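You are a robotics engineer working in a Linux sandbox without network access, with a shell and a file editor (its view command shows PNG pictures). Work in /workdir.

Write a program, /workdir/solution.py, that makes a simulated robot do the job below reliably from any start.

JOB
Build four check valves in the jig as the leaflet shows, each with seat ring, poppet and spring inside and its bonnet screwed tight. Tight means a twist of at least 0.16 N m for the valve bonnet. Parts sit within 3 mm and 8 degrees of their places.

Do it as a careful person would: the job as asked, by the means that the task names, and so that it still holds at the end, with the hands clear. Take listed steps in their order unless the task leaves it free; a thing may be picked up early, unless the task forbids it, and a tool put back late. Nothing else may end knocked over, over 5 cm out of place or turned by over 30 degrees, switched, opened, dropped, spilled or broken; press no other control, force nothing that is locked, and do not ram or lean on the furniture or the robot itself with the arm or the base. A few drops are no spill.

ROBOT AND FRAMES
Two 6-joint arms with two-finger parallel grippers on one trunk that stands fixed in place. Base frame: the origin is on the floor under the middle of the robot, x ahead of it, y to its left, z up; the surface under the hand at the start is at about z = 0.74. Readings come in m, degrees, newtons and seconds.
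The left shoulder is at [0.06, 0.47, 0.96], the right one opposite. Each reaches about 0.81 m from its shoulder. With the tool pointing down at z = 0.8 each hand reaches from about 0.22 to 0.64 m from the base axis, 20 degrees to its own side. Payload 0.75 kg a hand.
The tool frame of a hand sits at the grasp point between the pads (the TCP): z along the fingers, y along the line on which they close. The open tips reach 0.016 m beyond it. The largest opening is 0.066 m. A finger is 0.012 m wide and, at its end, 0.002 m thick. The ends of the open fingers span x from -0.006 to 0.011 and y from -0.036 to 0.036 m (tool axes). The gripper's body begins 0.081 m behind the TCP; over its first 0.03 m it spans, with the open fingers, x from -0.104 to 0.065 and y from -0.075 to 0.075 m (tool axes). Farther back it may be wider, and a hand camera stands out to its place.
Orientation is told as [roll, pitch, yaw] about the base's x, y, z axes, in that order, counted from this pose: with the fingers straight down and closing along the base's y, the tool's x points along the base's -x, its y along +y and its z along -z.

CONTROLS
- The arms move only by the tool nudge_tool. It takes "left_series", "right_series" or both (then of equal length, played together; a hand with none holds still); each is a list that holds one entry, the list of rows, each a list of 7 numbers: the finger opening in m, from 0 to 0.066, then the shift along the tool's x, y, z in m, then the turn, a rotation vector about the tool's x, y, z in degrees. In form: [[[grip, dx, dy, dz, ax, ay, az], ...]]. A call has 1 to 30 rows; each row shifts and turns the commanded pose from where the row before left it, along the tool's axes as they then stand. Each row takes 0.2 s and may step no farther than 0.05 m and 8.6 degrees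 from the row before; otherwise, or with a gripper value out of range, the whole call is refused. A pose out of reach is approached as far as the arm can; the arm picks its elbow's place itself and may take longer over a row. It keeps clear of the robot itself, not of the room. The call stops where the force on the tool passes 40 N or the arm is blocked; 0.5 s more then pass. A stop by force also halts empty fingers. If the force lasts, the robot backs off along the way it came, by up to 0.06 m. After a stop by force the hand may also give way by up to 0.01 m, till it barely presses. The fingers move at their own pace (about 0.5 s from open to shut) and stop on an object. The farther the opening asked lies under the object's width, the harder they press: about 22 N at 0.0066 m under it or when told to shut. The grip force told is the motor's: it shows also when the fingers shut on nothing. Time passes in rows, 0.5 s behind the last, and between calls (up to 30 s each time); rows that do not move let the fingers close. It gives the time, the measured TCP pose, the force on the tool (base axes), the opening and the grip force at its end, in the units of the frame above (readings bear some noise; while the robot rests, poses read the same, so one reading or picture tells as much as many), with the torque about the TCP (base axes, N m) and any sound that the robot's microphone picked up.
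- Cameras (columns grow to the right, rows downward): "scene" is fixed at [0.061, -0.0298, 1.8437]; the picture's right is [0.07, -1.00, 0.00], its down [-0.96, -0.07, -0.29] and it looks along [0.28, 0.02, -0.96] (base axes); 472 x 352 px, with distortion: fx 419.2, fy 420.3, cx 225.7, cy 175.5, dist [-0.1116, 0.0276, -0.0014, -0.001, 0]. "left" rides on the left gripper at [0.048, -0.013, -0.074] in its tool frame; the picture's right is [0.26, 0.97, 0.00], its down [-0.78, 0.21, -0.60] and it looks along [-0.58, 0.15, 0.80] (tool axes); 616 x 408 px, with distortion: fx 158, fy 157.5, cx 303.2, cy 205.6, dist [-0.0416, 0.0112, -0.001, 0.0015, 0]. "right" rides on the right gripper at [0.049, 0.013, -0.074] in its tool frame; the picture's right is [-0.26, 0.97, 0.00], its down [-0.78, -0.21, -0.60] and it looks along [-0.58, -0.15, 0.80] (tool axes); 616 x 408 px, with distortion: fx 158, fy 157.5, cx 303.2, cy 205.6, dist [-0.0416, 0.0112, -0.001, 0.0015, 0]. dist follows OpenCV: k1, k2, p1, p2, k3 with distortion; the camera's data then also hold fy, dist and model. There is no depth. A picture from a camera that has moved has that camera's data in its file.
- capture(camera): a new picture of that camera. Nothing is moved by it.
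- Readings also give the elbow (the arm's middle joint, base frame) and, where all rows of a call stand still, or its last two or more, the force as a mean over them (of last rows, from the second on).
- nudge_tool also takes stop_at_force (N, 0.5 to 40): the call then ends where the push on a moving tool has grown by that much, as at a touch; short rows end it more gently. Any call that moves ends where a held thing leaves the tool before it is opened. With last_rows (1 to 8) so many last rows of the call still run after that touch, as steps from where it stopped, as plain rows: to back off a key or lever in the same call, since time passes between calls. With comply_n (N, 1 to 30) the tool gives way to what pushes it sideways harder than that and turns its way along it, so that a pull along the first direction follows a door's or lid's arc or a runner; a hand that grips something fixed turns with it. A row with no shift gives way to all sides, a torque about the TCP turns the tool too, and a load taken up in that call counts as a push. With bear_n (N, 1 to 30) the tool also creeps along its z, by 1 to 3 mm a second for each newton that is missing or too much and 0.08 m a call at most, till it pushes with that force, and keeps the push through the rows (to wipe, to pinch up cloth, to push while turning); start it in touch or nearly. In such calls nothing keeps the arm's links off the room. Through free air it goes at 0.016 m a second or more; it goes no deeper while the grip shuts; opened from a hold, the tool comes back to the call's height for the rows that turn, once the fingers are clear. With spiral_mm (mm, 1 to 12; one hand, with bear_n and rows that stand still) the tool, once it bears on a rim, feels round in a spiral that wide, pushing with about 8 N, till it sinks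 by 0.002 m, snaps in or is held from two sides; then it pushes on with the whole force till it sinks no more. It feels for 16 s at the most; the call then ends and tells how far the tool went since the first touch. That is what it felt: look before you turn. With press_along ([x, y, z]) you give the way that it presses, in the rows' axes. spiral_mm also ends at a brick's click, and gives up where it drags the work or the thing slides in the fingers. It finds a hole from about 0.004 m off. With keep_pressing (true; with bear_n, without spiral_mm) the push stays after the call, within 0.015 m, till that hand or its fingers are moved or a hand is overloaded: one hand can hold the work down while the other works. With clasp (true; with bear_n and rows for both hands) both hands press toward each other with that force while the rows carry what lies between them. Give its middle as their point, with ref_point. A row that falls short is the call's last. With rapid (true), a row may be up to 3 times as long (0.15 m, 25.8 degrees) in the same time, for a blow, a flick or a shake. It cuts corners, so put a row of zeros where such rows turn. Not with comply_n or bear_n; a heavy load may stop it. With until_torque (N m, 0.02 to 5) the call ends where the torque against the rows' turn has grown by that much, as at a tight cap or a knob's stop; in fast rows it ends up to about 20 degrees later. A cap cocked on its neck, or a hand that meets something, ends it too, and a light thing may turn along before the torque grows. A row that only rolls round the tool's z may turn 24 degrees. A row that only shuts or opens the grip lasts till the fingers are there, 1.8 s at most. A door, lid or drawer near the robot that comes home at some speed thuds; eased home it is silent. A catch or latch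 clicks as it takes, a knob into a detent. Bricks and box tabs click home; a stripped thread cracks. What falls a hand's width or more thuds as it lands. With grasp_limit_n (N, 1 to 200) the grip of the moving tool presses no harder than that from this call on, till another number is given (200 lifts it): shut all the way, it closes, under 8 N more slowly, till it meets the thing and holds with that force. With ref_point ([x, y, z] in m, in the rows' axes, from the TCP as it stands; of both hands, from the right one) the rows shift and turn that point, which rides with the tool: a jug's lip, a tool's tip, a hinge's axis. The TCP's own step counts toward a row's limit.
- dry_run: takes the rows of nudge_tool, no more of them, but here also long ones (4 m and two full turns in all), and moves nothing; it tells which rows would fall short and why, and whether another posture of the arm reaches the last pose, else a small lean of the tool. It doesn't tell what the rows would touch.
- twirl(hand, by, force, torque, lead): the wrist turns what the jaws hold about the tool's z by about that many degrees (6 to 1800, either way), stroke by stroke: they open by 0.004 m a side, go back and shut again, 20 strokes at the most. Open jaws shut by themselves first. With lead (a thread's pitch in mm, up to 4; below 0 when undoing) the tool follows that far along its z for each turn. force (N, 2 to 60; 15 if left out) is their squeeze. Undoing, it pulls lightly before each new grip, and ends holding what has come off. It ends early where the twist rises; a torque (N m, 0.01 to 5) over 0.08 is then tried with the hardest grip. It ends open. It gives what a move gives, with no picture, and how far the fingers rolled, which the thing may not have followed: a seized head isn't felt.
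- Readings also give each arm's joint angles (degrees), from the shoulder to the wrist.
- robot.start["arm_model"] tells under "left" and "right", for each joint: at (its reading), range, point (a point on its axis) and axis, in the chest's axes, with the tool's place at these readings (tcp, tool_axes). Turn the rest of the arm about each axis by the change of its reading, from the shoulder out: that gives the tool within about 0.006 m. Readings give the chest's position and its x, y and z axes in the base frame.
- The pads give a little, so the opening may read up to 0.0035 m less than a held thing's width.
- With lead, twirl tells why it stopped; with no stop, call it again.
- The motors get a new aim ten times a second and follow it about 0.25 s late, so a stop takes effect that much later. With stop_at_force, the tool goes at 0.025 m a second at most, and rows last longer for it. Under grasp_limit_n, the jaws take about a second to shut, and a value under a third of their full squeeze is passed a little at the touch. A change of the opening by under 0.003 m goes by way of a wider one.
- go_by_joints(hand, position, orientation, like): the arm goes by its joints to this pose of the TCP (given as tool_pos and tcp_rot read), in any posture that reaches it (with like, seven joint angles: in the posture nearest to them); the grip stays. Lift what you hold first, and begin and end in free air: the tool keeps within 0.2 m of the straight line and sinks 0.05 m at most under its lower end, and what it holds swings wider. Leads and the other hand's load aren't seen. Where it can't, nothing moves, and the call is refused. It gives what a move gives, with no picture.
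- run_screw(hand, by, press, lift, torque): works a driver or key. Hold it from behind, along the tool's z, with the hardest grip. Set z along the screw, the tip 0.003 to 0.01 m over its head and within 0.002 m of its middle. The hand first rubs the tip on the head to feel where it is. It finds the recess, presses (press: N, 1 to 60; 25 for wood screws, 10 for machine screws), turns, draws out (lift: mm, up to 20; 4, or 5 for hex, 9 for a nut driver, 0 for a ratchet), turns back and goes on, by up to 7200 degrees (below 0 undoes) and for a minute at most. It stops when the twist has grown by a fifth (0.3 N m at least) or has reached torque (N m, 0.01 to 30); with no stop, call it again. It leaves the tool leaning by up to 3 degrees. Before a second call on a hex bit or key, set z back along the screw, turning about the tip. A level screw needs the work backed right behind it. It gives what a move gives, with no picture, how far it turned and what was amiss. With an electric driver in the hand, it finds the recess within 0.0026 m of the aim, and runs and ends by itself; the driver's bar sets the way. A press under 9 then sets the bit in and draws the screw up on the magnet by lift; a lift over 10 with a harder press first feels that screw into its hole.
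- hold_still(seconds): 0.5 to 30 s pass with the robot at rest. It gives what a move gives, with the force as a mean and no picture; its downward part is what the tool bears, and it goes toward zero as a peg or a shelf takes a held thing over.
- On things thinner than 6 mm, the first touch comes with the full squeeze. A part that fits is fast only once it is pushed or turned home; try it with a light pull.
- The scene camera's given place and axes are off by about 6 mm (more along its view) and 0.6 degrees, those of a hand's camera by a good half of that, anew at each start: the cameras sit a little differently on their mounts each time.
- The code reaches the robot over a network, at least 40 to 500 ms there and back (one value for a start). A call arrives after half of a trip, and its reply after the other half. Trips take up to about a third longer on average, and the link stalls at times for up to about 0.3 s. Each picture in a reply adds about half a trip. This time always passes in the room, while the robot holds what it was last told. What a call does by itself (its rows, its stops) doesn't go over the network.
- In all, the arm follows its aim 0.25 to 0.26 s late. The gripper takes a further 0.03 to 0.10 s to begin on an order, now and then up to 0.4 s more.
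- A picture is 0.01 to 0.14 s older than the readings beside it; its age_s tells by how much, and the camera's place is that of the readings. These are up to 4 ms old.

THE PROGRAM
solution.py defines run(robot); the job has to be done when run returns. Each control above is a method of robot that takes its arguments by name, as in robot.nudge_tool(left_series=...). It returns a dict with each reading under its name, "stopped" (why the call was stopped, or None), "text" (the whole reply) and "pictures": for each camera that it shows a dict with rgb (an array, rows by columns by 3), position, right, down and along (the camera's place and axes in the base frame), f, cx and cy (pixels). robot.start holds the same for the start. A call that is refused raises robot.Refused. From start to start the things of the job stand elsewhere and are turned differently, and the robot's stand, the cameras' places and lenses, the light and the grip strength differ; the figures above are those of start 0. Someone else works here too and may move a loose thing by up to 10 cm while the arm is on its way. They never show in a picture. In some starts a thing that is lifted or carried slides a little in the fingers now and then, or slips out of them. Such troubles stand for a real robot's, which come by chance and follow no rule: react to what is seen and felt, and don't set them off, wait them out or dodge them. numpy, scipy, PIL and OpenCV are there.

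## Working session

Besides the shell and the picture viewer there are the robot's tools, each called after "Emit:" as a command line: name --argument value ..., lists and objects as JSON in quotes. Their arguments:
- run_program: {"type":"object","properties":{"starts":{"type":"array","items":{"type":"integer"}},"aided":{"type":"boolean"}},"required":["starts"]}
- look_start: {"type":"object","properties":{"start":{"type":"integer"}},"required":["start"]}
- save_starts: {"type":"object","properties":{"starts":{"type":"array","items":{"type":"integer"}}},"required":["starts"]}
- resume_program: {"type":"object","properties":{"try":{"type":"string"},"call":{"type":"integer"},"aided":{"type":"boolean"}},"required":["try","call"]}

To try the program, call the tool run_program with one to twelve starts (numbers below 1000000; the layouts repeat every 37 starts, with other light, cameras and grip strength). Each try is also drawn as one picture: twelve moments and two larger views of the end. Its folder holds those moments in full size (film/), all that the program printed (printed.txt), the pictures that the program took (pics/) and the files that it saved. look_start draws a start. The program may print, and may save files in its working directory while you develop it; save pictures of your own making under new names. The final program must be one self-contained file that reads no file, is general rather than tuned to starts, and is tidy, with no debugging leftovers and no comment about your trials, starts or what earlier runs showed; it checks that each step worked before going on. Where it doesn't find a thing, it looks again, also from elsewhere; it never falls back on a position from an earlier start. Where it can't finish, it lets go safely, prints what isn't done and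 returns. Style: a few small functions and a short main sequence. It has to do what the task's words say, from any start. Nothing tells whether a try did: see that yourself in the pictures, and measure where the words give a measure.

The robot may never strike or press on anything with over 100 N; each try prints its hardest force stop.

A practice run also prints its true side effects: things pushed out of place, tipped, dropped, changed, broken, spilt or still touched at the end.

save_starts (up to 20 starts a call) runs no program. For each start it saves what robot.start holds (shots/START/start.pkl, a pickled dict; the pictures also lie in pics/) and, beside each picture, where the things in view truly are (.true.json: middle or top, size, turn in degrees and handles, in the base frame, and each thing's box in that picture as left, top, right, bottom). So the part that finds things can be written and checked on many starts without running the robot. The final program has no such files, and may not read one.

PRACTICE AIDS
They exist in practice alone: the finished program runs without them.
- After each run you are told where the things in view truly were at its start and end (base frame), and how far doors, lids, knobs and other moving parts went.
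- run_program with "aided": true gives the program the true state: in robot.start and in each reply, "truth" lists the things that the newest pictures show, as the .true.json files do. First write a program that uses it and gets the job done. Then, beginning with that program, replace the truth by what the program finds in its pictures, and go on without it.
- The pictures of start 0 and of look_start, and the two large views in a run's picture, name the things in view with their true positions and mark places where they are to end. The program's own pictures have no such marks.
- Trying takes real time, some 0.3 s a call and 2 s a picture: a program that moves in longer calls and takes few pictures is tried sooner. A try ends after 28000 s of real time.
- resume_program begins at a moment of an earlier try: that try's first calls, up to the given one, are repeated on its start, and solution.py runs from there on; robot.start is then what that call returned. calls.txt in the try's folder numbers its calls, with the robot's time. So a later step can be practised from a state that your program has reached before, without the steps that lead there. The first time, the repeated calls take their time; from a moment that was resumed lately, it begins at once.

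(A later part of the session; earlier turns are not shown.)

Emit:
run_program --starts '[49,50,51,52,53,54,55,56,57,58,59,60]'

```text
start 49: the program ran to its end; ended at 2629 s after 1426 calls; force stops 0; side effects: none; picture: runs/047_start49/film.png
truly, at the start (base frame, m): valve body middle [0.553, 0.467, 0.76], turned 125.0 degrees; valve body middle [0.273, 0.275, 0.76], turned -8.0 degrees; valve body middle [0.463, 0.294, 0.764], turned -82.0 degrees; valve body middle [0.426, 0.473, 0.76], turned 142.0 degrees; seat ring middle [0.391, -0.049, 0.744], turned -110.0 degrees; seat ring middle [0.554, 0.111, 0.744], turned -153.0 degrees; seat ring middle [0.362, 0.001, 0.744], turned -40.0 degrees; seat ring middle [0.353, 0.117, 0.744], turned 156.0 degrees; poppet middle [0.338, -0.32, 0.753], turned 155.0 degrees; poppet middle [0.283, 0.117, 0.753], turned -157.0 degrees; poppet middle [0.44, -0.217, 0.757], turned 89.0 degrees; poppet middle [0.34, -0.158, 0.757], turned 9.0 degrees; valve spring middle [0.517, -0.12, 0.754], turned -1.0 degrees; valve spring middle [0.3, 0.048, 0.75], turned -21.0 degrees; valve spring middle [0.622, -0.174, 0.75], turned -110.0 degrees; valve spring middle [0.568, -0.039, 0.75], turned 99.0 degrees
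truly, at the end (base frame, m): valve body middle [0.474, 0.122, 0.772], turned 86.0 degrees; valve body middle [0.474, 0.186, 0.772], turned -34.0 degrees; valve body middle [0.474, -0.006, 0.772], turned -94.0 degrees; valve body middle [0.474, 0.058, 0.772], turned 86.0 degrees; valve bonnet middle [0.474, 0.058, 0.803], turned 94.0 degrees; valve bonnet middle [0.474, -0.006, 0.803], turned -90.0 degrees; valve bonnet middle [0.474, 0.122, 0.803], turned -146.0 degrees; valve bonnet middle [0.474, 0.186, 0.803], turned 155.0 degrees; short divider strip middle [0.368, -0.425, 0.771], turned -90.0 degrees; short divider strip middle [0.406, -0.425, 0.771], turned -90.0 degrees; short divider strip middle [0.444, -0.425, 0.771], turned -90.0 degrees; black kit tray middle [0.426, 0.344, 0.746], turned -90.0 degrees; strip rack middle [0.444, -0.425, 0.753], turned -90.0 degrees; long divider strip middle [0.482, -0.425, 0.771], turned -90.0 degrees; blue hose plug middle [0.341, 0.518, 0.748], turned 90.0 degrees; long divider strip middle [0.52, -0.425, 0.771], turned -90.0 degrees

start 50: the program ran to its end; ended at 2719 s after 1357 calls; force stops 0; side effects: none; picture: runs/047_start50/film.png
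truly, at the start (base frame, m): valve body middle [0.379, 0.19, 0.764], turned -88.0 degrees; valve body middle [0.33, -0.005, 0.76], turned -90.0 degrees; valve body middle [0.544, 0.386, 0.76], turned 87.0 degrees; valve body middle [0.484, 0.387, 0.76], turned 76.0 degrees; seat ring middle [0.57, -0.235, 0.744], turned 71.0 degrees; seat ring middle [0.285, -0.059, 0.744], turned -139.0 degrees; seat ring middle [0.358, -0.411, 0.744], turned 179.0 degrees; seat ring middle [0.547, 0.07, 0.744], turned -27.0 degrees; poppet middle [0.408, -0.033, 0.753], turned -158.0 degrees; poppet middle [0.355, -0.088, 0.753], turned 175.0 degrees; poppet middle [0.497, -0.216, 0.757], turned 127.0 degrees; poppet middle [0.438, -0.191, 0.757], turned 159.0 degrees; valve spring middle [0.306, -0.118, 0.75], turned 91.0 degrees; valve spring middle [0.694, -0.246, 0.75], turned -136.0 degrees; valve spring middle [0.473, -0.391, 0.75], turned 77.0 degrees; valve spring middle [0.428, -0.246, 0.754], turned -148.0 degrees
truly, at the end (base frame, m): valve body middle [0.474, 0.022, 0.772], turned -94.0 degrees; valve body middle [0.474, 0.086, 0.772], turned 87.0 degrees; valve body middle [0.474, -0.106, 0.772], turned 86.0 degrees; valve bonnet middle [0.474, -0.106, 0.803], turned 147.0 degrees; valve bonnet middle [0.474, 0.022, 0.803], turned -28.0 degrees; valve bonnet middle [0.474, 0.086, 0.803], turned 35.0 degrees; valve bonnet middle [0.474, -0.042, 0.803], turned -164.0 degrees; blue hose plug middle [0.341, 0.418, 0.748], turned 90.0 degrees; blue hose plug middle [0.341, 0.472, 0.748], turned 90.0 degrees; blue kit tray middle [0.422, -0.266, 0.746], turned -90.0 degrees; blue air hose middle [0.432, 0.446, 0.744]; short divider strip middle [0.368, -0.525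, 0.771], turned -90.0 degrees; short divider strip middle [0.406, -0.525, 0.771], turned -90.0 degrees; black kit tray middle [0.424, 0.245, 0.746], turned -90.0 degrees; yellow hose plug middle [0.329, 0.523, 0.748], turned 90.0 degrees; short divider strip middle [0.444, -0.525, 0.771], turned -90.0 degrees

start 51: the program ran to its end; ended at 3091 s after 1524 calls; force stops 0; side effects: none; picture: runs/047_start51/film.png
truly, at the start (base frame, m): valve body middle [0.404, 0.045, 0.76], turned 55.0 degrees; valve body middle [0.293, 0.003, 0.76], turned -152.0 degrees; valve body middle [0.315, 0.423, 0.76], turned 88.0 degrees; valve body middle [0.288, 0.079, 0.76], turned -19.0 degrees; seat ring middle [0.303, -0.143, 0.748], turned 9.0 degrees; seat ring middle [0.311, -0.07, 0.744], turned 105.0 degrees; seat ring middle [0.303, -0.224, 0.748], turned 128.0 degrees; seat ring middle [0.546, 0.132, 0.744], turned 81.0 degrees; poppet middle [0.355, -0.066, 0.753], turned 130.0 degrees; poppet middle [0.339, 0.09, 0.753], turned -14.0 degrees; poppet middle [0.384, -0.284, 0.757], turned -78.0 degrees; poppet middle [0.546, 0.036, 0.753], turned -63.0 degrees; valve spring middle [0.493, -0.352, 0.75], turned 172.0 degrees; valve spring middle [0.599, -0.374, 0.75], turned 128.0 degrees; valve spring middle [0.43, -0.139, 0.754], turned -1.0 degrees; valve spring middle [0.39, -0.36, 0.75], turned -30.0 degrees
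truly, at the end (base frame, m): valve body middle [0.474, 0.136, 0.772], turned 27.0 degrees; valve body middle [0.474, 0.072, 0.772], turned 86.0 degrees; valve bonnet middle [0.474, 0.008, 0.803], turned -84.0 degrees; valve bonnet middle [0.474, 0.136, 0.803], turned -21.0 degrees; valve bonnet middle [0.474, 0.072, 0.803], turned 107.0 degrees; short divider strip middle [0.368, -0.475, 0.771], turned -90.0 degrees; short divider strip middle [0.406, -0.475, 0.771], turned -90.0 degrees; blue hose plug middle [0.341, 0.468, 0.748], turned 90.0 degrees; short divider strip middle [0.444, -0.475, 0.771], turned -90.0 degrees; black kit tray middle [0.424, 0.295, 0.746], turned -90.0 degrees; long divider strip middle [0.482, -0.475, 0.771], turned -90.0 degrees; strip rack middle [0.444, -0.475, 0.753], turned -90.0 degrees; blue hose plug middle [0.341, 0.522, 0.748], turned 90.0 degrees; blue air hose middle [0.432, 0.496, 0.744]; blue kit tray middle [0.422, -0.216, 0.746], turned -90.0 degrees; long divider strip middle [0.52, -0.475, 0.771], turned -90.0 degrees
236 trying again: stopped in row 16 (left hand): the held thing left the tool; the commanded pose is now the measured one
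492 trying again: there is no longer room to grip the seat ring from this side
1349 trying again: the bonnet is not yet tight

start 52: the program ran to its end; ended at 2698 s after 1520 calls; force stops 0; side effects: none; picture: runs/047_start52/film.png
truly, at the start (base frame, m): valve body middle [0.384, 0.073, 0.76], turned 48.0 degrees; valve body middle [0.491, 0.3, 0.764], turned 112.0 degrees; valve body middle [0.766, 0.3, 0.76], turned -21.0 degrees; valve body middle [0.416, 0.202, 0.764], turned 121.0 degrees; seat ring middle [0.401, -0.132, 0.744], turned -86.0 degrees; seat ring middle [0.461, -0.024, 0.744], turned -24.0 degrees; seat ring middle [0.374, -0.41, 0.744], turned 104.0 degrees; seat ring middle [0.54, -0.213, 0.748], turned -121.0 degrees; poppet middle [0.446, -0.397, 0.753], turned 60.0 degrees; poppet middle [0.734, -0.334, 0.753], turned 163.0 degrees; poppet middle [0.447, -0.153, 0.753], turned -83.0 degrees; poppet middle [0.749, -0.373, 0.753], turned 89.0 degrees; valve spring middle [0.633, -0.278, 0.754], turned 98.0 degrees; valve spring middle [0.574, -0.403, 0.75], turned 163.0 degrees; valve spring middle [0.434, -0.063, 0.75], turned -165.0 degrees; valve spring middle [0.487, -0.122, 0.75], turned 31.0 degrees
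truly, at the end (base frame, m): valve body middle [0.574, 0.022, 0.772], turned 87.0 degrees; valve body middle [0.574, 0.086, 0.772], turned 86.0 degrees; valve body middle [0.574, -0.106, 0.772], turned -34.0 degrees; poppet middle [0.573, -0.106, 0.787], turned 102.0 degrees; valve spring middle [0.574, -0.107, 0.79], turned -161.0 degrees; valve bonnet middle [0.574, 0.086, 0.803], turned -81.0 degrees; valve bonnet middle [0.574, -0.042, 0.803], turned 66.0 degrees; valve bonnet middle [0.574, -0.106, 0.803], turned 6.0 degrees; valve bonnet middle [0.574, 0.022, 0.803], turned 98.0 degrees; blue hose plug middle [0.441, 0.418, 0.748], turned 90.0 degrees; blue hose plug middle [0.441, 0.472, 0.748], turned 90.0 degrees; short divider strip middle [0.468, -0.525, 0.771], turned -90.0 degrees; yellow hose plug middle [0.429, 0.523, 0.748], turned 90.0 degrees; blue kit tray middle [0.524, -0.265, 0.746], turned -90.0 degrees; short divider strip middle [0.506, -0.525, 0.771], turned -90.0 degrees; blue air hose middle [0.532, 0.446, 0.744]
599 trying again: the spring is no longer where it was
1094 trying again: the bonnet is not yet tight
1114 trying again: the bonnet is not yet tight
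1504 trying again: the bonnet is not yet tight

start 53: the program ran to its end; ended at 2437 s after 1357 calls; force stops 0; side effects: none; picture: runs/047_start53/film.png
truly, at the start (base frame, m): valve body middle [0.552, 0.009, 0.76], turned -34.0 degrees; valve body middle [0.402, -0.091, 0.76], turned -53.0 degrees; valve body middle [0.455, 0.19, 0.764], turned -20.0 degrees; valve body middle [0.321, 0.165, 0.764], turned -63.0 degrees; seat ring middle [0.342, -0.456, 0.744], turned -63.0 degrees; seat ring middle [0.441, -0.391, 0.748], turned 177.0 degrees; seat ring middle [0.375, 0.028, 0.744], turned -36.0 degrees; seat ring middle [0.296, -0.078, 0.744], turned 172.0 degrees; poppet middle [0.438, -0.277, 0.757], turned 3.0 degrees; poppet middle [0.289, -0.453, 0.753], turned -174.0 degrees; poppet middle [0.324, -0.017, 0.753], turned -122.0 degrees; poppet middle [0.657, -0.337, 0.753], turned 146.0 degrees; valve spring middle [0.291, -0.13, 0.75], turned -111.0 degrees; valve spring middle [0.528, -0.267, 0.754], turned 160.0 degrees; valve spring middle [0.476, -0.447, 0.75], turned -94.0 degrees; valve spring middle [0.274, -0.35, 0.75], turned -77.0 degrees
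truly, at the end (base frame, m): valve body middle [0.474, -0.028, 0.772], turned -34.0 degrees; valve body middle [0.474, 0.036, 0.772], turned -34.0 degrees; valve body middle [0.474, -0.156, 0.772], turned -94.0 degrees; poppet middle [0.474, -0.156, 0.787], turned 150.0 degrees; valve spring middle [0.474, -0.157, 0.79], turned -46.0 degrees; valve bonnet middle [0.474, -0.156, 0.803], turned -44.0 degrees; valve bonnet middle [0.474, 0.036, 0.803], turned 101.0 degrees; valve bonnet middle [0.474, -0.092, 0.803], turned -155.0 degrees; valve bonnet middle [0.474, -0.028, 0.803], turned -28.0 degrees; blue hose plug middle [0.341, 0.368, 0.748], turned 90.0 degrees; blue hose plug middle [0.341, 0.422, 0.748], turned 90.0 degrees; blue kit tray middle [0.424, -0.316, 0.746], turned -90.0 degrees; yellow hose plug middle [0.329, 0.473, 0.748], turned 90.0 degrees; blue air hose middle [0.432, 0.396, 0.744]; yellow hose plug middle [0.329, 0.527, 0.748], turned 90.0 degrees; yellow air hose middle [0.421, 0.5, 0.744]
67 trying again: the body is no longer where it was

start 54: the program ran to its end; ended at 2717 s after 1515 calls; force stops 0; side effects: none; picture: runs/047_start54/film.png
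truly, at the start (base frame, m): valve body middle [0.594, 0.171, 0.76], turned -70.0 degrees; valve body middle [0.39, 0.014, 0.76], turned 81.0 degrees; valve body middle [0.375, 0.147, 0.76], turned -83.0 degrees; valve body middle [0.413, 0.421, 0.76], turned -136.0 degrees; seat ring middle [0.325, -0.151, 0.744], turned 41.0 degrees; seat ring middle [0.457, 0.089, 0.744], turned 111.0 degrees; seat ring middle [0.435, -0.075, 0.744], turned -168.0 degrees; seat ring middle [0.6, 0.099, 0.744], turned -109.0 degrees; poppet middle [0.442, 0.145, 0.753], turned 92.0 degrees; poppet middle [0.379, -0.049, 0.753], turned -110.0 degrees; poppet middle [0.325, -0.082, 0.753], turned -2.0 degrees; poppet middle [0.701, -0.304, 0.753], turned 107.0 degrees; valve spring middle [0.53, -0.253, 0.754], turned 166.0 degrees; valve spring middle [0.666, -0.346, 0.75], turned 144.0 degrees; valve spring middle [0.387, -0.089, 0.75], turned -77.0 degrees; valve spring middle [0.43, -0.333, 0.75], turned 44.0 degrees
truly, at the end (base frame, m): valve body middle [0.524, 0.008, 0.772], turned -93.0 degrees; valve body middle [0.524, 0.072, 0.772], turned -94.0 degrees; valve body middle [0.524, 0.136, 0.772], turned -154.0 degrees; valve bonnet middle [0.524, -0.056, 0.803], turned 131.0 degrees; valve bonnet middle [0.524, 0.136, 0.803], turned -12.0 degrees; valve bonnet middle [0.524, 0.008, 0.803], turned -132.0 degrees; valve bonnet middle [0.524, 0.072, 0.803], turned 101.0 degrees; short divider strip middle [0.418, -0.475, 0.771], turned -90.0 degrees; blue hose plug middle [0.391, 0.468, 0.748], turned 90.0 degrees; short divider strip middle [0.456, -0.475, 0.771], turned -90.0 degrees; black kit tray middle [0.474, 0.295, 0.746], turned -90.0 degrees; short divider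 strip middle [0.494, -0.475, 0.771], turned -90.0 degrees; blue hose plug middle [0.391, 0.522, 0.748], turned 90.0 degrees; strip rack middle [0.494, -0.475, 0.753], turned -90.0 degrees; long divider strip middle [0.532, -0.475, 0.771], turned -90.0 degrees; blue kit tray middle [0.474, -0.215, 0.746], turned -90.0 degrees
75 trying again: the seat ring was not gripped well
1495 trying again: the bonnet is not yet tight

start 55: the program ran to its end; ended at 2522 s after 1341 calls; force stops 0; side effects: none; picture: runs/047_start55/film.png
truly, at the start (base frame, m): valve body middle [0.354, -0.116, 0.76], turned 112.0 degrees; valve body middle [0.291, -0.155, 0.76], turned -70.0 degrees; valve body middle [0.296, -0.004, 0.76], turned 142.0 degrees; valve body middle [0.274, 0.277, 0.76], turned -138.0 degrees; seat ring middle [0.256, -0.327, 0.744], turned -79.0 degrees; seat ring middle [0.472, -0.327, 0.748], turned -95.0 degrees; seat ring middle [0.648, -0.46, 0.744], turned -65.0 degrees; seat ring middle [0.543, -0.377, 0.748], turned -133.0 degrees; poppet middle [0.322, -0.207, 0.753], turned -49.0 degrees; poppet middle [0.425, -0.43, 0.757], turned -90.0 degrees; poppet middle [0.564, -0.121, 0.753], turned -58.0 degrees; poppet middle [0.559, -0.221, 0.753], turned -150.0 degrees; valve spring middle [0.487, -0.423, 0.754], turned -155.0 degrees; valve spring middle [0.37, -0.202, 0.75], turned -107.0 degrees; valve spring middle [0.428, -0.523, 0.75], turned 37.0 degrees; valve spring middle [0.6, -0.353, 0.75], turned 120.0 degrees
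truly, at the end (base frame, m): valve body middle [0.474, -0.078, 0.772], turned 86.0 degrees; valve body middle [0.474, -0.014, 0.772], turned -94.0 degrees; valve body middle [0.474, -0.142, 0.772], turned 147.0 degrees; valve body middle [0.474, -0.206, 0.772], turned -154.0 degrees; valve bonnet middle [0.474, -0.206, 0.803], turned 17.0 degrees; valve bonnet middle [0.474, -0.142, 0.803], turned 15.0 degrees; valve bonnet middle [0.474, -0.014, 0.803], turned -160.0 degrees; valve bonnet middle [0.474, -0.078, 0.803], turned -168.0 degrees; blue hose plug middle [0.341, 0.372, 0.748], turned 90.0 degrees; blue hose plug middle [0.341, 0.318, 0.748], turned 90.0 degrees; yellow hose plug middle [0.329, 0.423, 0.748], turned 90.0 degrees; blue kit tray middle [0.423, -0.365, 0.746], turned -90.0 degrees; blue air hose middle [0.432, 0.346, 0.744]; yellow hose plug middle [0.329, 0.477, 0.748], turned 90.0 degrees; yellow air hose middle [0.421, 0.45, 0.744]; black kit tray middle [0.424, 0.145, 0.746], turned -90.0 degrees
317 trying again: the seat ring was not gripped well

start 56: the program ran to its end; ended at 2896 s after 1599 calls; force stops 0; side effects: none; picture: runs/047_start56/film.png
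truly, at the start (base frame, m): valve body middle [0.484, 0.169, 0.764], turned -35.0 degrees; valve body middle [0.346, 0.008, 0.76], turned 139.0 degrees; valve body middle [0.497, 0.273, 0.764], turned -100.0 degrees; valve body middle [0.426, -0.023, 0.76], turned -45.0 degrees; seat ring middle [0.51, -0.308, 0.748], turned 176.0 degrees; seat ring middle [0.311, -0.138, 0.744], turned 61.0 degrees; seat ring middle [0.401, -0.471, 0.744], turned -69.0 degrees; seat ring middle [0.324, -0.282, 0.744], turned 63.0 degrees; poppet middle [0.35, -0.06, 0.753], turned -92.0 degrees; poppet middle [0.365, -0.162, 0.753], turned 131.0 degrees; poppet middle [0.432, -0.343, 0.757], turned 63.0 degrees; poppet middle [0.451, 0.029, 0.753], turned -98.0 degrees; valve spring middle [0.596, -0.176, 0.75], turned 96.0 degrees; valve spring middle [0.396, -0.391, 0.754], turned 48.0 degrees; valve spring middle [0.405, -0.116, 0.75], turned 88.0 degrees; valve spring middle [0.504, -0.45, 0.75], turned 162.0 degrees
truly, at the end (base frame, m): valve body middle [0.531, 0.025, 0.776], turned 9.0 degrees; valve body middle [0.524, -0.092, 0.772], turned 151.0 degrees; valve body middle [0.524, -0.156, 0.772], turned -89.0 degrees; valve body middle [0.524, -0.028, 0.772], turned -31.0 degrees; poppet middle [0.524, -0.093, 0.787], turned -97.0 degrees; poppet middle [0.524, -0.157, 0.787], turned 73.0 degrees; valve spring middle [0.523, -0.156, 0.79], turned 47.0 degrees; valve spring middle [0.524, -0.093, 0.79], turned -148.0 degrees; valve bonnet middle [0.485, 0.077, 0.763], turned -104.0 degrees; valve bonnet middle [0.489, 0.101, 0.756], turned -180.0 degrees; valve bonnet middle [0.544, -0.001, 0.787], turned -161.0 degrees; valve bonnet middle [0.524, -0.028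, 0.803], turned -52.0 degrees; valve leaflet middle [0.738, -0.051, 0.873], turned -88.0 degrees; black kit tray middle [0.472, 0.218, 0.746], turned -84.0 degrees; blue kit tray middle [0.473, -0.315, 0.746], turned -90.0 degrees; short divider strip middle [0.418, -0.575, 0.771], turned -90.0 degrees
truly, parts that move: red air tap turns from 0 (shut) to -90 (open) degrees: 0 at the start, 0 to 0 on the way, 0 at the end
218 trying again: the body is no longer where it was
968 trying again: the bonnet does not rest in its place
1091 trying again: the way is out of the left arm's reach
1260 trying again: the bonnet does not rest in its place
1346 trying again: the way is out of the left arm's reach
1428 trying again: the bonnet does not rest in its place
1587 trying again: the bonnet does not rest in its place

start 57: the program ran to its end; ended at 2555 s after 1428 calls; force stops 0; side effects: none; picture: runs/047_start57/film.png
truly, at the start (base frame, m): valve body middle [0.356, 0.063, 0.76], turned 133.0 degrees; valve body middle [0.646, 0.337, 0.76], turned -42.0 degrees; valve body middle [0.444, 0.27, 0.764], turned -166.0 degrees; valve body middle [0.368, 0.424, 0.76], turned -59.0 degrees; seat ring middle [0.552, 0.047, 0.744], turned -156.0 degrees; seat ring middle [0.265, -0.254, 0.744], turned -113.0 degrees; seat ring middle [0.412, 0.054, 0.744], turned 97.0 degrees; seat ring middle [0.277, -0.297, 0.744], turned 95.0 degrees; poppet middle [0.35, -0.073, 0.753], turned -154.0 degrees; poppet middle [0.54, -0.158, 0.757], turned 122.0 degrees; poppet middle [0.351, -0.36, 0.753], turned 159.0 degrees; poppet middle [0.535, -0.265, 0.757], turned -75.0 degrees; valve spring middle [0.41, -0.148, 0.754], turned 96.0 degrees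; valve spring middle [0.307, -0.091, 0.75], turned -15.0 degrees; valve spring middle [0.449, -0.355, 0.75], turned 26.0 degrees; valve spring middle [0.518, -0.105, 0.75], turned -39.0 degrees
truly, at the end (base frame, m): valve body middle [0.474, 0.136, 0.772], turned -94.0 degrees; valve body middle [0.474, 0.072, 0.772], turned -94.0 degrees; valve bonnet middle [0.474, 0.072, 0.803], turned -143.0 degrees; valve bonnet middle [0.474, 0.008, 0.803], turned -30.0 degrees; valve bonnet middle [0.474, 0.136, 0.803], turned 155.0 degrees; short divider strip middle [0.368, -0.475, 0.771], turned -90.0 degrees; short divider strip middle [0.406, -0.475, 0.771], turned -90.0 degrees; blue hose plug middle [0.341, 0.468, 0.748], turned 90.0 degrees; short divider strip middle [0.444, -0.475, 0.771], turned -90.0 degrees; black kit tray middle [0.424, 0.295, 0.746], turned -90.0 degrees; strip rack middle [0.444, -0.475, 0.753], turned -90.0 degrees; long divider strip middle [0.482, -0.475, 0.771], turned -90.0 degrees; blue hose plug middle [0.341, 0.522, 0.748], turned 90.0 degrees; blue kit tray middle [0.423, -0.215, 0.746], turned -90.0 degrees; blue air hose middle [0.432, 0.496, 0.744]; long divider strip middle [0.52, -0.475, 0.771], turned -90.0 degrees

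start 58: the program ran to its end; ended at 3354 s after 1587 calls; force stops 0; side effects: none; picture: runs/047_start58/film.png
truly, at the start (base frame, m): valve body middle [0.601, 0.144, 0.76], turned 176.0 degrees; valve body middle [0.384, 0.337, 0.764], turned 53.0 degrees; valve body middle [0.398, 0.095, 0.76], turned -41.0 degrees; valve body middle [0.538, 0.269, 0.764], turned -10.0 degrees; seat ring middle [0.649, -0.341, 0.744], turned -170.0 degrees; seat ring middle [0.422, -0.02, 0.744], turned -42.0 degrees; seat ring middle [0.656, -0.246, 0.744], turned -114.0 degrees; seat ring middle [0.34, 0.08, 0.744], turned 150.0 degrees; poppet middle [0.413, -0.07, 0.753], turned -25.0 degrees; poppet middle [0.448, 0.034, 0.753], turned -31.0 degrees; poppet middle [0.431, -0.177, 0.757], turned -50.0 degrees; poppet middle [0.612, -0.048, 0.753], turned 15.0 degrees; valve spring middle [0.586, -0.138, 0.754], turned 161.0 degrees; valve spring middle [0.439, -0.37, 0.75], turned 149.0 degrees; valve spring middle [0.36, -0.235, 0.754], turned 167.0 degrees; valve spring middle [0.328, -0.112, 0.75], turned -41.0 degrees
truly, at the end (base frame, m): valve body middle [0.524, -0.056, 0.772], turned 86.0 degrees; valve body middle [0.451, -0.276, 0.764], turned 63.0 degrees; valve body middle [0.524, 0.008, 0.772], turned -33.0 degrees; valve body middle [0.525, 0.136, 0.772], turned -30.0 degrees; seat ring middle [0.452, -0.276, 0.762], turned -23.0 degrees; poppet middle [0.484, -0.247, 0.753], turned -52.0 degrees; valve spring middle [0.526, 0.136, 0.79], turned 161.0 degrees; valve spring middle [0.48, -0.249, 0.752], turned 113.0 degrees; valve bonnet middle [0.576, 0.035, 0.763], turned -20.0 degrees; valve bonnet middle [0.524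, -0.056, 0.803], turned -153.0 degrees; valve bonnet middle [0.524, 0.008, 0.803], turned -24.0 degrees; valve bonnet middle [0.531, 0.062, 0.771], turned 38.0 degrees; short divider strip middle [0.456, -0.475, 0.771], turned -90.0 degrees; short divider strip middle [0.494, -0.475, 0.771], turned -90.0 degrees; short divider strip middle [0.418, -0.475, 0.771], turned -90.0 degrees; long divider strip middle [0.532, -0.475, 0.771], turned -90.0 degrees
1160 trying again: the bonnet does not rest in its place
1446 trying again: the bonnet does not rest in its place
1455 trying again: the bonnet is no longer where it was
1462 trying again: the bonnet is no longer where it was

start 59: the program ran to its end; ended at 2857 s after 1588 calls; force stops 0; side effects: none; picture: runs/047_start59/film.png
truly, at the start (base frame, m): valve body middle [0.53, 0.226, 0.764], turned 105.0 degrees; valve body middle [0.335, 0.41, 0.76], turned -139.0 degrees; valve body middle [0.605, -0.034, 0.76], turned -173.0 degrees; valve body middle [0.412, 0.09, 0.76], turned -140.0 degrees; seat ring middle [0.398, 0.034, 0.744], turned -45.0 degrees; seat ring middle [0.316, -0.201, 0.744], turned -18.0 degrees; seat ring middle [0.39, -0.1, 0.744], turned 169.0 degrees; seat ring middle [0.435, -0.028, 0.744], turned -71.0 degrees; poppet middle [0.695, -0.227, 0.753], turned -122.0 degrees; poppet middle [0.375, -0.362, 0.753], turned 8.0 degrees; poppet middle [0.583, -0.28, 0.757], turned -67.0 degrees; poppet middle [0.453, -0.274, 0.757], turned 89.0 degrees; valve spring middle [0.539, -0.29, 0.754], turned 79.0 degrees; valve spring middle [0.675, -0.296, 0.75], turned -87.0 degrees; valve spring middle [0.456, -0.341, 0.75], turned 99.0 degrees; valve spring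 middle [0.306, -0.274, 0.75], turned -165.0 degrees
truly, at the end (base frame, m): valve body middle [0.524, 0.072, 0.772], turned 86.0 degrees; valve body middle [0.524, 0.136, 0.772], turned -154.0 degrees; valve bonnet middle [0.524, 0.136, 0.803], turned 36.0 degrees; valve bonnet middle [0.524, 0.008, 0.803], turned -134.0 degrees; valve bonnet middle [0.524, 0.072, 0.803], turned -138.0 degrees; short divider strip middle [0.418, -0.475, 0.771], turned -90.0 degrees; short divider strip middle [0.456, -0.475, 0.771], turned -90.0 degrees; black kit tray middle [0.47, 0.291, 0.746], turned -91.0 degrees; short divider strip middle [0.494, -0.475, 0.771], turned -90.0 degrees; strip rack middle [0.494, -0.475, 0.753], turned -90.0 degrees; blue air hose middle [0.482, 0.496, 0.744]; blue kit tray middle [0.474, -0.215, 0.746], turned -90.0 degrees; long divider strip middle [0.532, -0.475, 0.771], turned -90.0 degrees; long divider strip middle [0.57, -0.475, 0.771], turned -90.0 degrees; yellow air hose middle [0.471, 0.6, 0.744]
355 trying again: the seat ring does not go in
438 trying again: there is no longer room to grip the seat ring from this side
1054 trying again: stopped in row 12 (left hand): the held thing left the tool; the commanded pose is now the measured one

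start 60: the program ran to its end; ended at 1027 s after 605 calls; force stops 0; side effects: none; picture: runs/047_start60/film.png
truly, at the start (base frame, m): valve body middle [0.419, -0.021, 0.76], turned -38.0 degrees; valve body middle [0.498, 0.205, 0.764], turned 81.0 degrees; valve body middle [0.597, 0.139, 0.764], turned -44.0 degrees; valve body middle [0.493, 0.071, 0.76], turned -132.0 degrees; seat ring middle [0.494, -0.009, 0.744], turned -12.0 degrees; seat ring middle [0.402, -0.359, 0.748], turned -80.0 degrees; seat ring middle [0.763, -0.319, 0.744], turned -24.0 degrees; seat ring middle [0.711, -0.316, 0.744], turned -32.0 degrees; poppet middle [0.444, -0.098, 0.753], turned -134.0 degrees; poppet middle [0.404, -0.195, 0.753], turned -178.0 degrees; poppet middle [0.36, -0.197, 0.753], turned 156.0 degrees; poppet middle [0.394, -0.149, 0.753], turned 111.0 degrees; valve spring middle [0.359, -0.295, 0.75], turned -56.0 degrees; valve spring middle [0.353, -0.344, 0.75], turned -82.0 degrees; valve spring middle [0.653, -0.185, 0.75], turned -11.0 degrees; valve spring middle [0.418, -0.266, 0.754], turned -172.0 degrees
truly, at the end (base frame, m): valve body middle [0.574, -0.028, 0.772], turned -29.0 degrees; valve body middle [0.574, 0.036, 0.772], turned -29.0 degrees; valve body middle [0.574, -0.092, 0.772], turned -150.0 degrees; seat ring middle [0.654, -0.022, 0.744], turned -149.0 degrees; poppet middle [0.444, -0.098, 0.753], turned -134.0 degrees; poppet middle [0.404, -0.195, 0.753], turned -178.0 degrees; poppet middle [0.36, -0.197, 0.753], turned 156.0 degrees; poppet middle [0.394, -0.149, 0.753], turned 111.0 degrees; valve spring middle [0.359, -0.295, 0.75], turned -56.0 degrees; valve spring middle [0.353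, -0.344, 0.75], turned -82.0 degrees; valve spring middle [0.477, -0.048, 0.75], turned 29.0 degrees; valve spring middle [0.417, -0.266, 0.754], turned -172.0 degrees; valve bonnet middle [0.412, 0.191, 0.767], turned 100.0 degrees; valve bonnet middle [0.655, 0.077, 0.763], turned 161.0 degrees; valve bonnet middle [0.436, 0.31, 0.763], turned -115.0 degrees; valve bonnet middle [0.416, 0.057, 0.763], turned 178.0 degrees
59 trying again: the spring is no longer where it was
287 trying again: stopped in row 5 (right hand): the held thing left the tool; the commanded pose is now the measured one
344 trying again: stopped in row 25 (right hand): the held thing left the tool; the commanded pose is now the measured one
603 stopped: no seat ring is to be found within reach
603 not done: valve 1 from the right lacks seat ring, poppet, spring, bonnet, tightening; valve 2 from the right lacks poppet, spring, bonnet, tightening; valve 3 from the right lacks poppet, spring, bonnet, tightening; valve 4 from the right lacks poppet, spring, bonnet, tightening
```

```bash
cd /workdir && for s in 56 58; do echo == $s; grep -E "STEP|FELT|CONFIRM|TAKEOFF|PRINT" runs/047_start$s/log.txt | awk '$1>780' | cut -c1-190 | tail -n 48; done
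```

```text
== 56
791    CONFIRM bonnet 2 [ 0.1  0.2 28.2] yaw 35.2 tilt 0.0 0.76 
791 STEP fit bonnet 3 t=1350
820    FELT bonnet [-1.5  0.7 33.3] shift [-1.8  1.3] tips 45.3 [-1.2  1.7  7.2]
823    CONFIRM bonnet 3 [ 0.2 -0.  32.7] yaw 20.9 tilt 0.0 0.74 
826    CONFIRM bonnet 3 [ 0.1  0.  32. ] yaw 20.6 tilt 0.0 0.70 
968    CONFIRM bonnet 3 False 0.31 
968 PRINT trying again: the bonnet does not rest in its place
1072    CONFIRM bonnet 3 False 0.26 
1091 PRINT trying again: the way is out of the left arm's reach
1205    CONFIRM bonnet 3 False 0.22 
1248    FELT bonnet [ 0.6  0.7 34.4] shift [-2.2  1.4] tips 46.4 [ 1.8 -0.4 13. ]
1260    CONFIRM bonnet 3 False 0.25 
1260 PRINT trying again: the bonnet does not rest in its place
1346    FELT bonnet [ 1.2 -1.4 35.5] shift [-1.7  1.5] tips 47.8 [-12.3  12.6   4. ]
1346 PRINT trying again: the way is out of the left arm's reach
1416    FELT bonnet [-2.9  2.  27.7] shift [-1.4  1.7] tips 40.3 [-16.3  16.    4.5]
1428    CONFIRM bonnet 3 False 0.32 
1428 PRINT trying again: the bonnet does not rest in its place
1575    FELT bonnet [-0.6 -2.  32.6] shift [-2.1  1.5] tips 44.6 [-7.8  7.1  7.4]
1587    CONFIRM bonnet 3 False 0.27 
1587 PRINT trying again: the bonnet does not rest in its place
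== 58
801    FELT bonnet [-1.7  1.2 32.6] shift [-2.1  1.5] tips 45.5 [ 0.3 -0.7  4.8]
804    CONFIRM bonnet 1 [-0.3  0.  31.9] yaw 10.2 tilt 0.0 0.73 
807    CONFIRM bonnet 1 [-0.3  0.1 32.1] yaw 10.4 tilt 0.0 0.74 
941    CONFIRM bonnet 1 [-0.2  0.4 28. ] yaw 6.1 tilt 0.0 0.72 
941 STEP fit bonnet 0 t=1820
967    FELT bonnet [-2.4  1.9 32.6] shift [-1.9  2. ] tips 46.0 [-6.9  5.9  4.1]
970    CONFIRM bonnet 0 [-0.1  0.9 32.4] yaw 0.6 tilt 0.0 0.72 
977    CONFIRM bonnet 0 [-0.1  0.7 33. ] yaw 1.0 tilt 0.0 0.79 
1121    CONFIRM bonnet 0 [-0.2  0.2 29.1] yaw 57.0 tilt 0.0 0.80 
1121 STEP fit bonnet 2 t=2242
1148    FELT bonnet [-2.5  1.  32.9] shift [-2.6  1.6] tips 45.5 [ 2.5 -2.   3.5]
1160    CONFIRM bonnet 2 False 0.35 
1160 PRINT trying again: the bonnet does not rest in its place
1232    FELT bonnet [-2.2  0.7 34.6] shift [-2.7  1.6] tips 46.5 [-12.   10.9   4. ]
1235    CONFIRM bonnet 2 [-0.4  0.9 34.3] yaw 16.6 tilt 0.0 0.71 
1238    CONFIRM bonnet 2 [-0.5  0.7 34.6] yaw 17.3 tilt 0.0 0.70 
1446    CONFIRM bonnet 2 False 0.25 
1446 PRINT trying again: the bonnet does not rest in its place
1455 PRINT trying again: the bonnet is no longer where it was
1462 PRINT trying again: the bonnet is no longer where it was
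1565    CONFIRM bonnet 2 False 0.28 
```

```bash
cd /workdir && cat logwrap.py | cut -c1-260; sed -n 1,200p devlib.py | grep -E "^def " 
```

```text
import pickle, base64, io, sys, time, traceback
np.set_printoptions(precision=4, suppress=True, linewidth=200)
LOG = []; CALLS = [globals().get('BASE', 0)]; TXT = open('log.txt', 'w'); RB = []; _print = print
def mm(p): return (np.asarray(p)*1e3).round(1)
def say(*a): _print(CALLS[0], *a, file=TXT, flush=True)
T0 = time.time(); MISHAPS = [0]
def print(*a):
    say('PRINT', *a); _print(CALLS[0], *a); MISHAPS[0] += 1
    if MISHAPS[0] > globals().get('CAP', 10): say('CAPPED'); raise KeyboardInterrupt
def note(*a): LOG.append(('note', {}, {'note': a}))
class Logged:
    def __init__(s, r):
        s.r = r; s.start = r.start; s.Refused = r.Refused; LOG.append(('start', {}, r.start)); s.truth = r.start.get('truth'); RB.append(s)
    def __getattr__(s, n):
        def f(**k):
            if time.time()-T0 > globals().get('LIMIT', 5000): say('TIME LIMIT'); raise KeyboardInterrupt
            r = getattr(s.r, n)(**k); CALLS[0] += 1; keep = dict(r, call=CALLS[0]); s.truth = r.get('truth', s.truth)
            keep['pictures'] = {c: dict(p, rgb=None) for c, p in r.get('pictures', {}).items()}
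            LOG.append((n, k, keep))
            odd = [l for l in r['text'].split('\n') if not l.startswith(('left', 'right', 'chest', 'time', 'truth', 'stops so', 'stopped'))] if n != 'capture' else []
            if odd or r['stopped']: say('   !', n, r['stopped'], str(odd)[:300])
            return r
        return f
def tr(name, p):
    T = [t for t in RB[0].truth or [] if name in t['name']]
    if not T: return ''
    t = min(T, key=lambda t: norm(np.array(t['centre'])-p))
    return 'T%s z%s tilt %s yaw %s' % (mm(np.array(t['centre'][:2])-p[:2]), mm(np.array(t['foot_top_z'])-PLATE), t['tilt'], t['yaw'])
def checkpoint(name, B, *more):
    keep = [(h.robot, h.reading) for h in B.hands]
    for h in B.hands: h.robot = h.reading = None
    class P(pickle.Pickler):
        def persistent_id(s, o): return o.name if isinstance(o, Kind) else '#'+o.__name__ if isinstance(o, type) and globals().get(o.__name__) is o and 'scipy' not in o.__module__ else None
    f = io.BytesIO(); P(f).dump((B, *more)); note('checkpoint', name, CALLS[0], f.getvalue())
    for h, k in zip(B.hands, keep): h.robot, h.reading = k
def restore(robot):
    class U(pickle.Unpickler):
        def persistent_load(s, o): return globals()[o[1:]] if o[0]=='#' else [k for k in KINDS if k.name == o][0]
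    x = U(io.BytesIO(base64.b64decode(STATE))).load()
    for h in x[0].hands: h.robot, h.reading = robot, robot.start; h.__dict__.setdefault('posture', [50, 15, 0, 80, 0, 84, 50]); h.__dict__.setdefault('origin', None); h.__dict__.setdefault('misjudged', []); h.__dict__.setdefault('trim', np.zeros(6))
    x[0].__dict__.setdefault('tight', set()); x[0].__dict__.setdefault('bumps', []); x[0].__dict__.setdefault('failures', []); x[0].__dict__.setdefault('phantoms', [])
    return x
def hook(name, before=None, after=None, owner=None):
    f = getattr(owner, name) if owner else globals().get(name)
    if f is None: return
    def g(*a, **k):
        if before: before(*a, **k)
        r = f(*a, **k)
        if after: after(r, *a, **k)
        return r
    if owner: setattr(owner, name, g)
    else: globals()[name] = g
def _desc(p): return '%s yaw %.1f tilt %.1f' % (mm(p[:3,3]), yaw_of(p), np.degrees(np.arccos(min(1, p[2,2]))))
LAST = {'share': 0, 'jig': 0}
def _tracked(r, view, kind, pose, *a, **k): note('fit', kind.name, inv(view.pose)@r[0], r[1]); LAST['share'] = r[1]
_track = track; _locate = locate
def track(view, kind, *a, **k):
    r = _track(view, kind, *a, **k)
    if not LAST.get('multi'): _tracked(r, view, kind, None)
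    return r
def locate(view, kind, *a, **k):
    LAST['multi'] = True; r = _locate(view, kind, *a, **k); LAST['multi'] = False; _tracked(r, view, kind, None)
    return r
hook('track_jig', after=lambda r, *a, **k: (note('jig', r[0], r[2]), LAST.update(jig=r[2])))
hook('look', after=lambda v, h: note('view', h.side, v.pose, h.mount, v.opening), owner=Hand)
hook('survey', after=lambda r, B, *a: say('survey', [(p.kind.name[:3]+'_'*(not p.stands), *mm(p.middle[:2]).round().astype(int).tolist()) for p in B.loose], [sum(p.kind is k for p in B.loose) for k in KINDS], 'trays', trays(B)))
def trays(B): return [(*mm(p[k[1], :2]).tolist(), round(float(yaw_of(TRAY_TURNS[k[0]])), 1)) for p, v in zip(TRAY_PLACES, B.tray_votes) for k in [np.unravel_index(v.argmax(), v.shape)]]
def _g(h): return mm(at(h.load.pose, h.load.kind.grip_height*UP)-TIP)
def _over(h, place): return mm(at(h.pose, h.load.pose[:3,3])-place[:3,3])
hook('pick', lambda B, h, p, *a: (LAST.update(c0=CALLS[0]), say(' pick', p.kind.name, h.side, tuple(int(x) for x in a), _desc(p.pose), '%.2f' % p.likeness)),
     lambda r, B, h, p, *a: say('   gripped', mm(h.width), h.read('grasp_force'), _g(h)))
hook('close_in', after=lambda r, h, p, l, hd: say('   closed in', mm(at(h.pose, TIP)-p.hold(hd)[0])))
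hook('set_grip', after=lambda r, h, o: o == 0 and LAST.get('c0') and (say('   shut', mm(h.width), mm(at(h.pose, TIP))), LAST.update(c0=0)), owner=Hand)
hook('sight_loose', after=lambda r, v, p, *a: say('   loose', _desc(p.pose), '%.2f' % LAST['share'], tr(p.kind.name, p.middle)))
def _load0(h, *a, **k): LAST['load'] = h.load.pose.copy()
def _load1(r, h, *a, **k):
    d = vector(inv(LAST['load'])@h.load.pose)
    say('   load', _g(h), 'change', mm(d[:3]), np.degrees(d[3:]).round(1), '%.2f' % r, 'w', mm(h.width), tr(h.load.kind.name, at(h.pose, h.load.middle)))
hook('sight_load', _load0, _load1)
hook('sight_target', after=lambda r, B, h, n, *a, **k: (LAST.update(place=r), say('   target', mm(r[:2,3]-B.nests[n][:2,3]), '%.2f' % LAST['share'], 'jig %.2f' % LAST['jig'], 'off', mm(at(h.offset, r[:3,3])-r[:3,3]), 'AT', _over(h, r))))
hook('insert', lambda B, h, n, hd: say(' insert', n, '%.0f' % hd))
hook('feel_in', after=lambda r, B, h, n, hd, p, e: say('   FELT', h.load.kind.name, mm(r), 'shift', mm(e[:2, 3]), 'tips %.1f' % mm(at(h.pose, TIP)[2]-PLATE), h.read('force')))
hook('lower', after=lambda r, h, g, **k: say('     lower', mm(at(h.pose, TIP)-at(g, TIP)), h.read('force')), owner=Hand)
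hook('set_down', lambda B, h, p, *a: say(' set_down', mm(at(p, TIP)), 'lean %.0f heading %.0f' % (lean_of(p), heading_of(p))), lambda r, B, *a: say('   put', _desc(B.loose[-1].pose)))
hook('drag_clear', lambda B, p: say(' drag', mm(p.middle)))
def _p0(h, pt, *a): LAST.update(path=[at(h.pose, pt)], pt=pt)
hook('step', after=lambda r, h, *a: LAST['path'].append(at(h.pose, LAST['pt'])), owner=Hand)
hook('centre', _p0, lambda r, h, pt, t, w: say('     centre', ' '.join('%.1f,%.1f,%.1f' % tuple(mm(p-t)) for p in LAST['path'])), owner=Hand)
hook('sink', _p0, lambda r, h, pt, z, *a: say('     sink', ' '.join('%.1f,%.1f,%.1f' % tuple(mm(p-np.r_[LAST['path'][0][:2], z])) for p in LAST['path']), 'fz %.0f' % h.read('force')[2]), owner=Hand)
hook('wiggle', after=lambda r, h, *a: say('     wiggled', a, mm(at(h.pose, TIP)), h.read('force')), owner=Hand)
hook('settle', before=lambda h, *a, **k: LAST.update(c=CALLS[0]), after=lambda r, h, g, *a, **k: CALLS[0]-LAST['c'] > 4 and say('     settle', r, CALLS[0]-LAST['c'], mm(at(h.pose, TIP)-at(g, TIP))), owner=Hand)
hook('confirm', after=lambda r, B, k, n, *a, **kw: say('   CONFIRM', k.name, n, r and _desc(inv(B.nests[n])@B.valves[n][-1].pose), '%.2f' % LAST['share'], tr(k.name, B.nests[n][:3,3]+.03*UP)))
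hook('sight_placed', after=lambda r, B, h, k, n, *a: say('   placed', k.name, n, r is not None and _desc(inv(B.nests[n])@r), '%.2f' % LAST['share']))
hook('search', after=lambda r, B, *a: say('searched', [B.missing(k) for k in KINDS], [(p.kind.name[:3], *mm(p.middle[:2]).round().astype(int).tolist(), round(p.likeness, 2), p.stands) for p in B.loose[-2:]]))
hook('plan_strokes', after=lambda r, B, n: say(' strokes', n, r[0].side, r[1:]))
hook('twist', after=lambda r, h: say('   twist %.2f' % r, 'w', mm(h.read('gripper_width')), 'hd %.1f' % heading_of(h.pose)))
hook('stir', lambda B, h, n: say(' STIR', h.side, n))
hook('topple', lambda B, h, n, s: say(' TOPPLE', h.side, n, s, 'az %.0f bearing %.0f' % (B.valves[n][-1].azimuth, bearing(h, B.nests[n][:3,3]))))
hook('take_off', lambda B, h, n: say(' TAKEOFF', h.side, n))
hook('look_closely', after=lambda r, B, h, p: say(' closely', h.side, mm(p[:2]), [(q.kind.name[:3]+'_'*(not q.stands), round(q.likeness, 2)) for q in r if apart_by(q.middle, p) < .03]))
if globals().get('NOSCREW'): screw = lambda B, n: None
DONE = []
_persist = persist
def persist(B, step, *d):
    key = ' '.join([step.__name__.replace('g', 'survey') if step.__name__ == 'g' else step.__name__]+[getattr(x, 'name', str(x)) for x in d])
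    if globals().get('SKIP') and not DONE and key != SKIP: return
    if globals().get('STOP') and key.startswith(STOP): raise KeyboardInterrupt
    DONE.append(key); say('STEP', key, 't=%.0f' % max(h.reading['time_s'] for h in B.hands)); checkpoint(key, B)
    return _persist(B, step, *d)
if globals().get('SKIP'):
    set_up = lambda hands: restore(RB[0])[0]
    _init = Hand.__init__
    Hand.__init__ = lambda s, *a: None
_run = run
def run(robot):
    t = time.time()
    try: _run(Logged(robot))
    except KeyboardInterrupt: pass
    except Exception:
        say(traceback.format_exc()); raise
    finally:
        pickle.dump(LOG, open('log.pkl', 'wb')); say('END real %.0f s' % (time.time()-t))
def mm(p): return (np.asarray(p)*1e3).round(1)
def save(n,im): cv2.imwrite(n,np.clip(im[...,::-1] if im.ndim==3 else im,0,255).astype(np.uint8))
def draw(view,items,sc=3,crop=None,gamma=1,r=4):
def tile(ims,n):
def label(im,t):
def run_dir(r): return r if '/' in r else glob.glob('/workdir/runs/'+('%03d_start%s'%(int(r.split(':')[0]),r.split(':')[1])))[0]
def load_log(run):
def views(run,want=None):
def overlay(v):
def state(run,key=None):
def crops(items,mode='co',n=6):
def track_of(run,name,near,rad=.15):
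def big(items,n=4,w=170,h=150,sc=2.0,ov=True):
```

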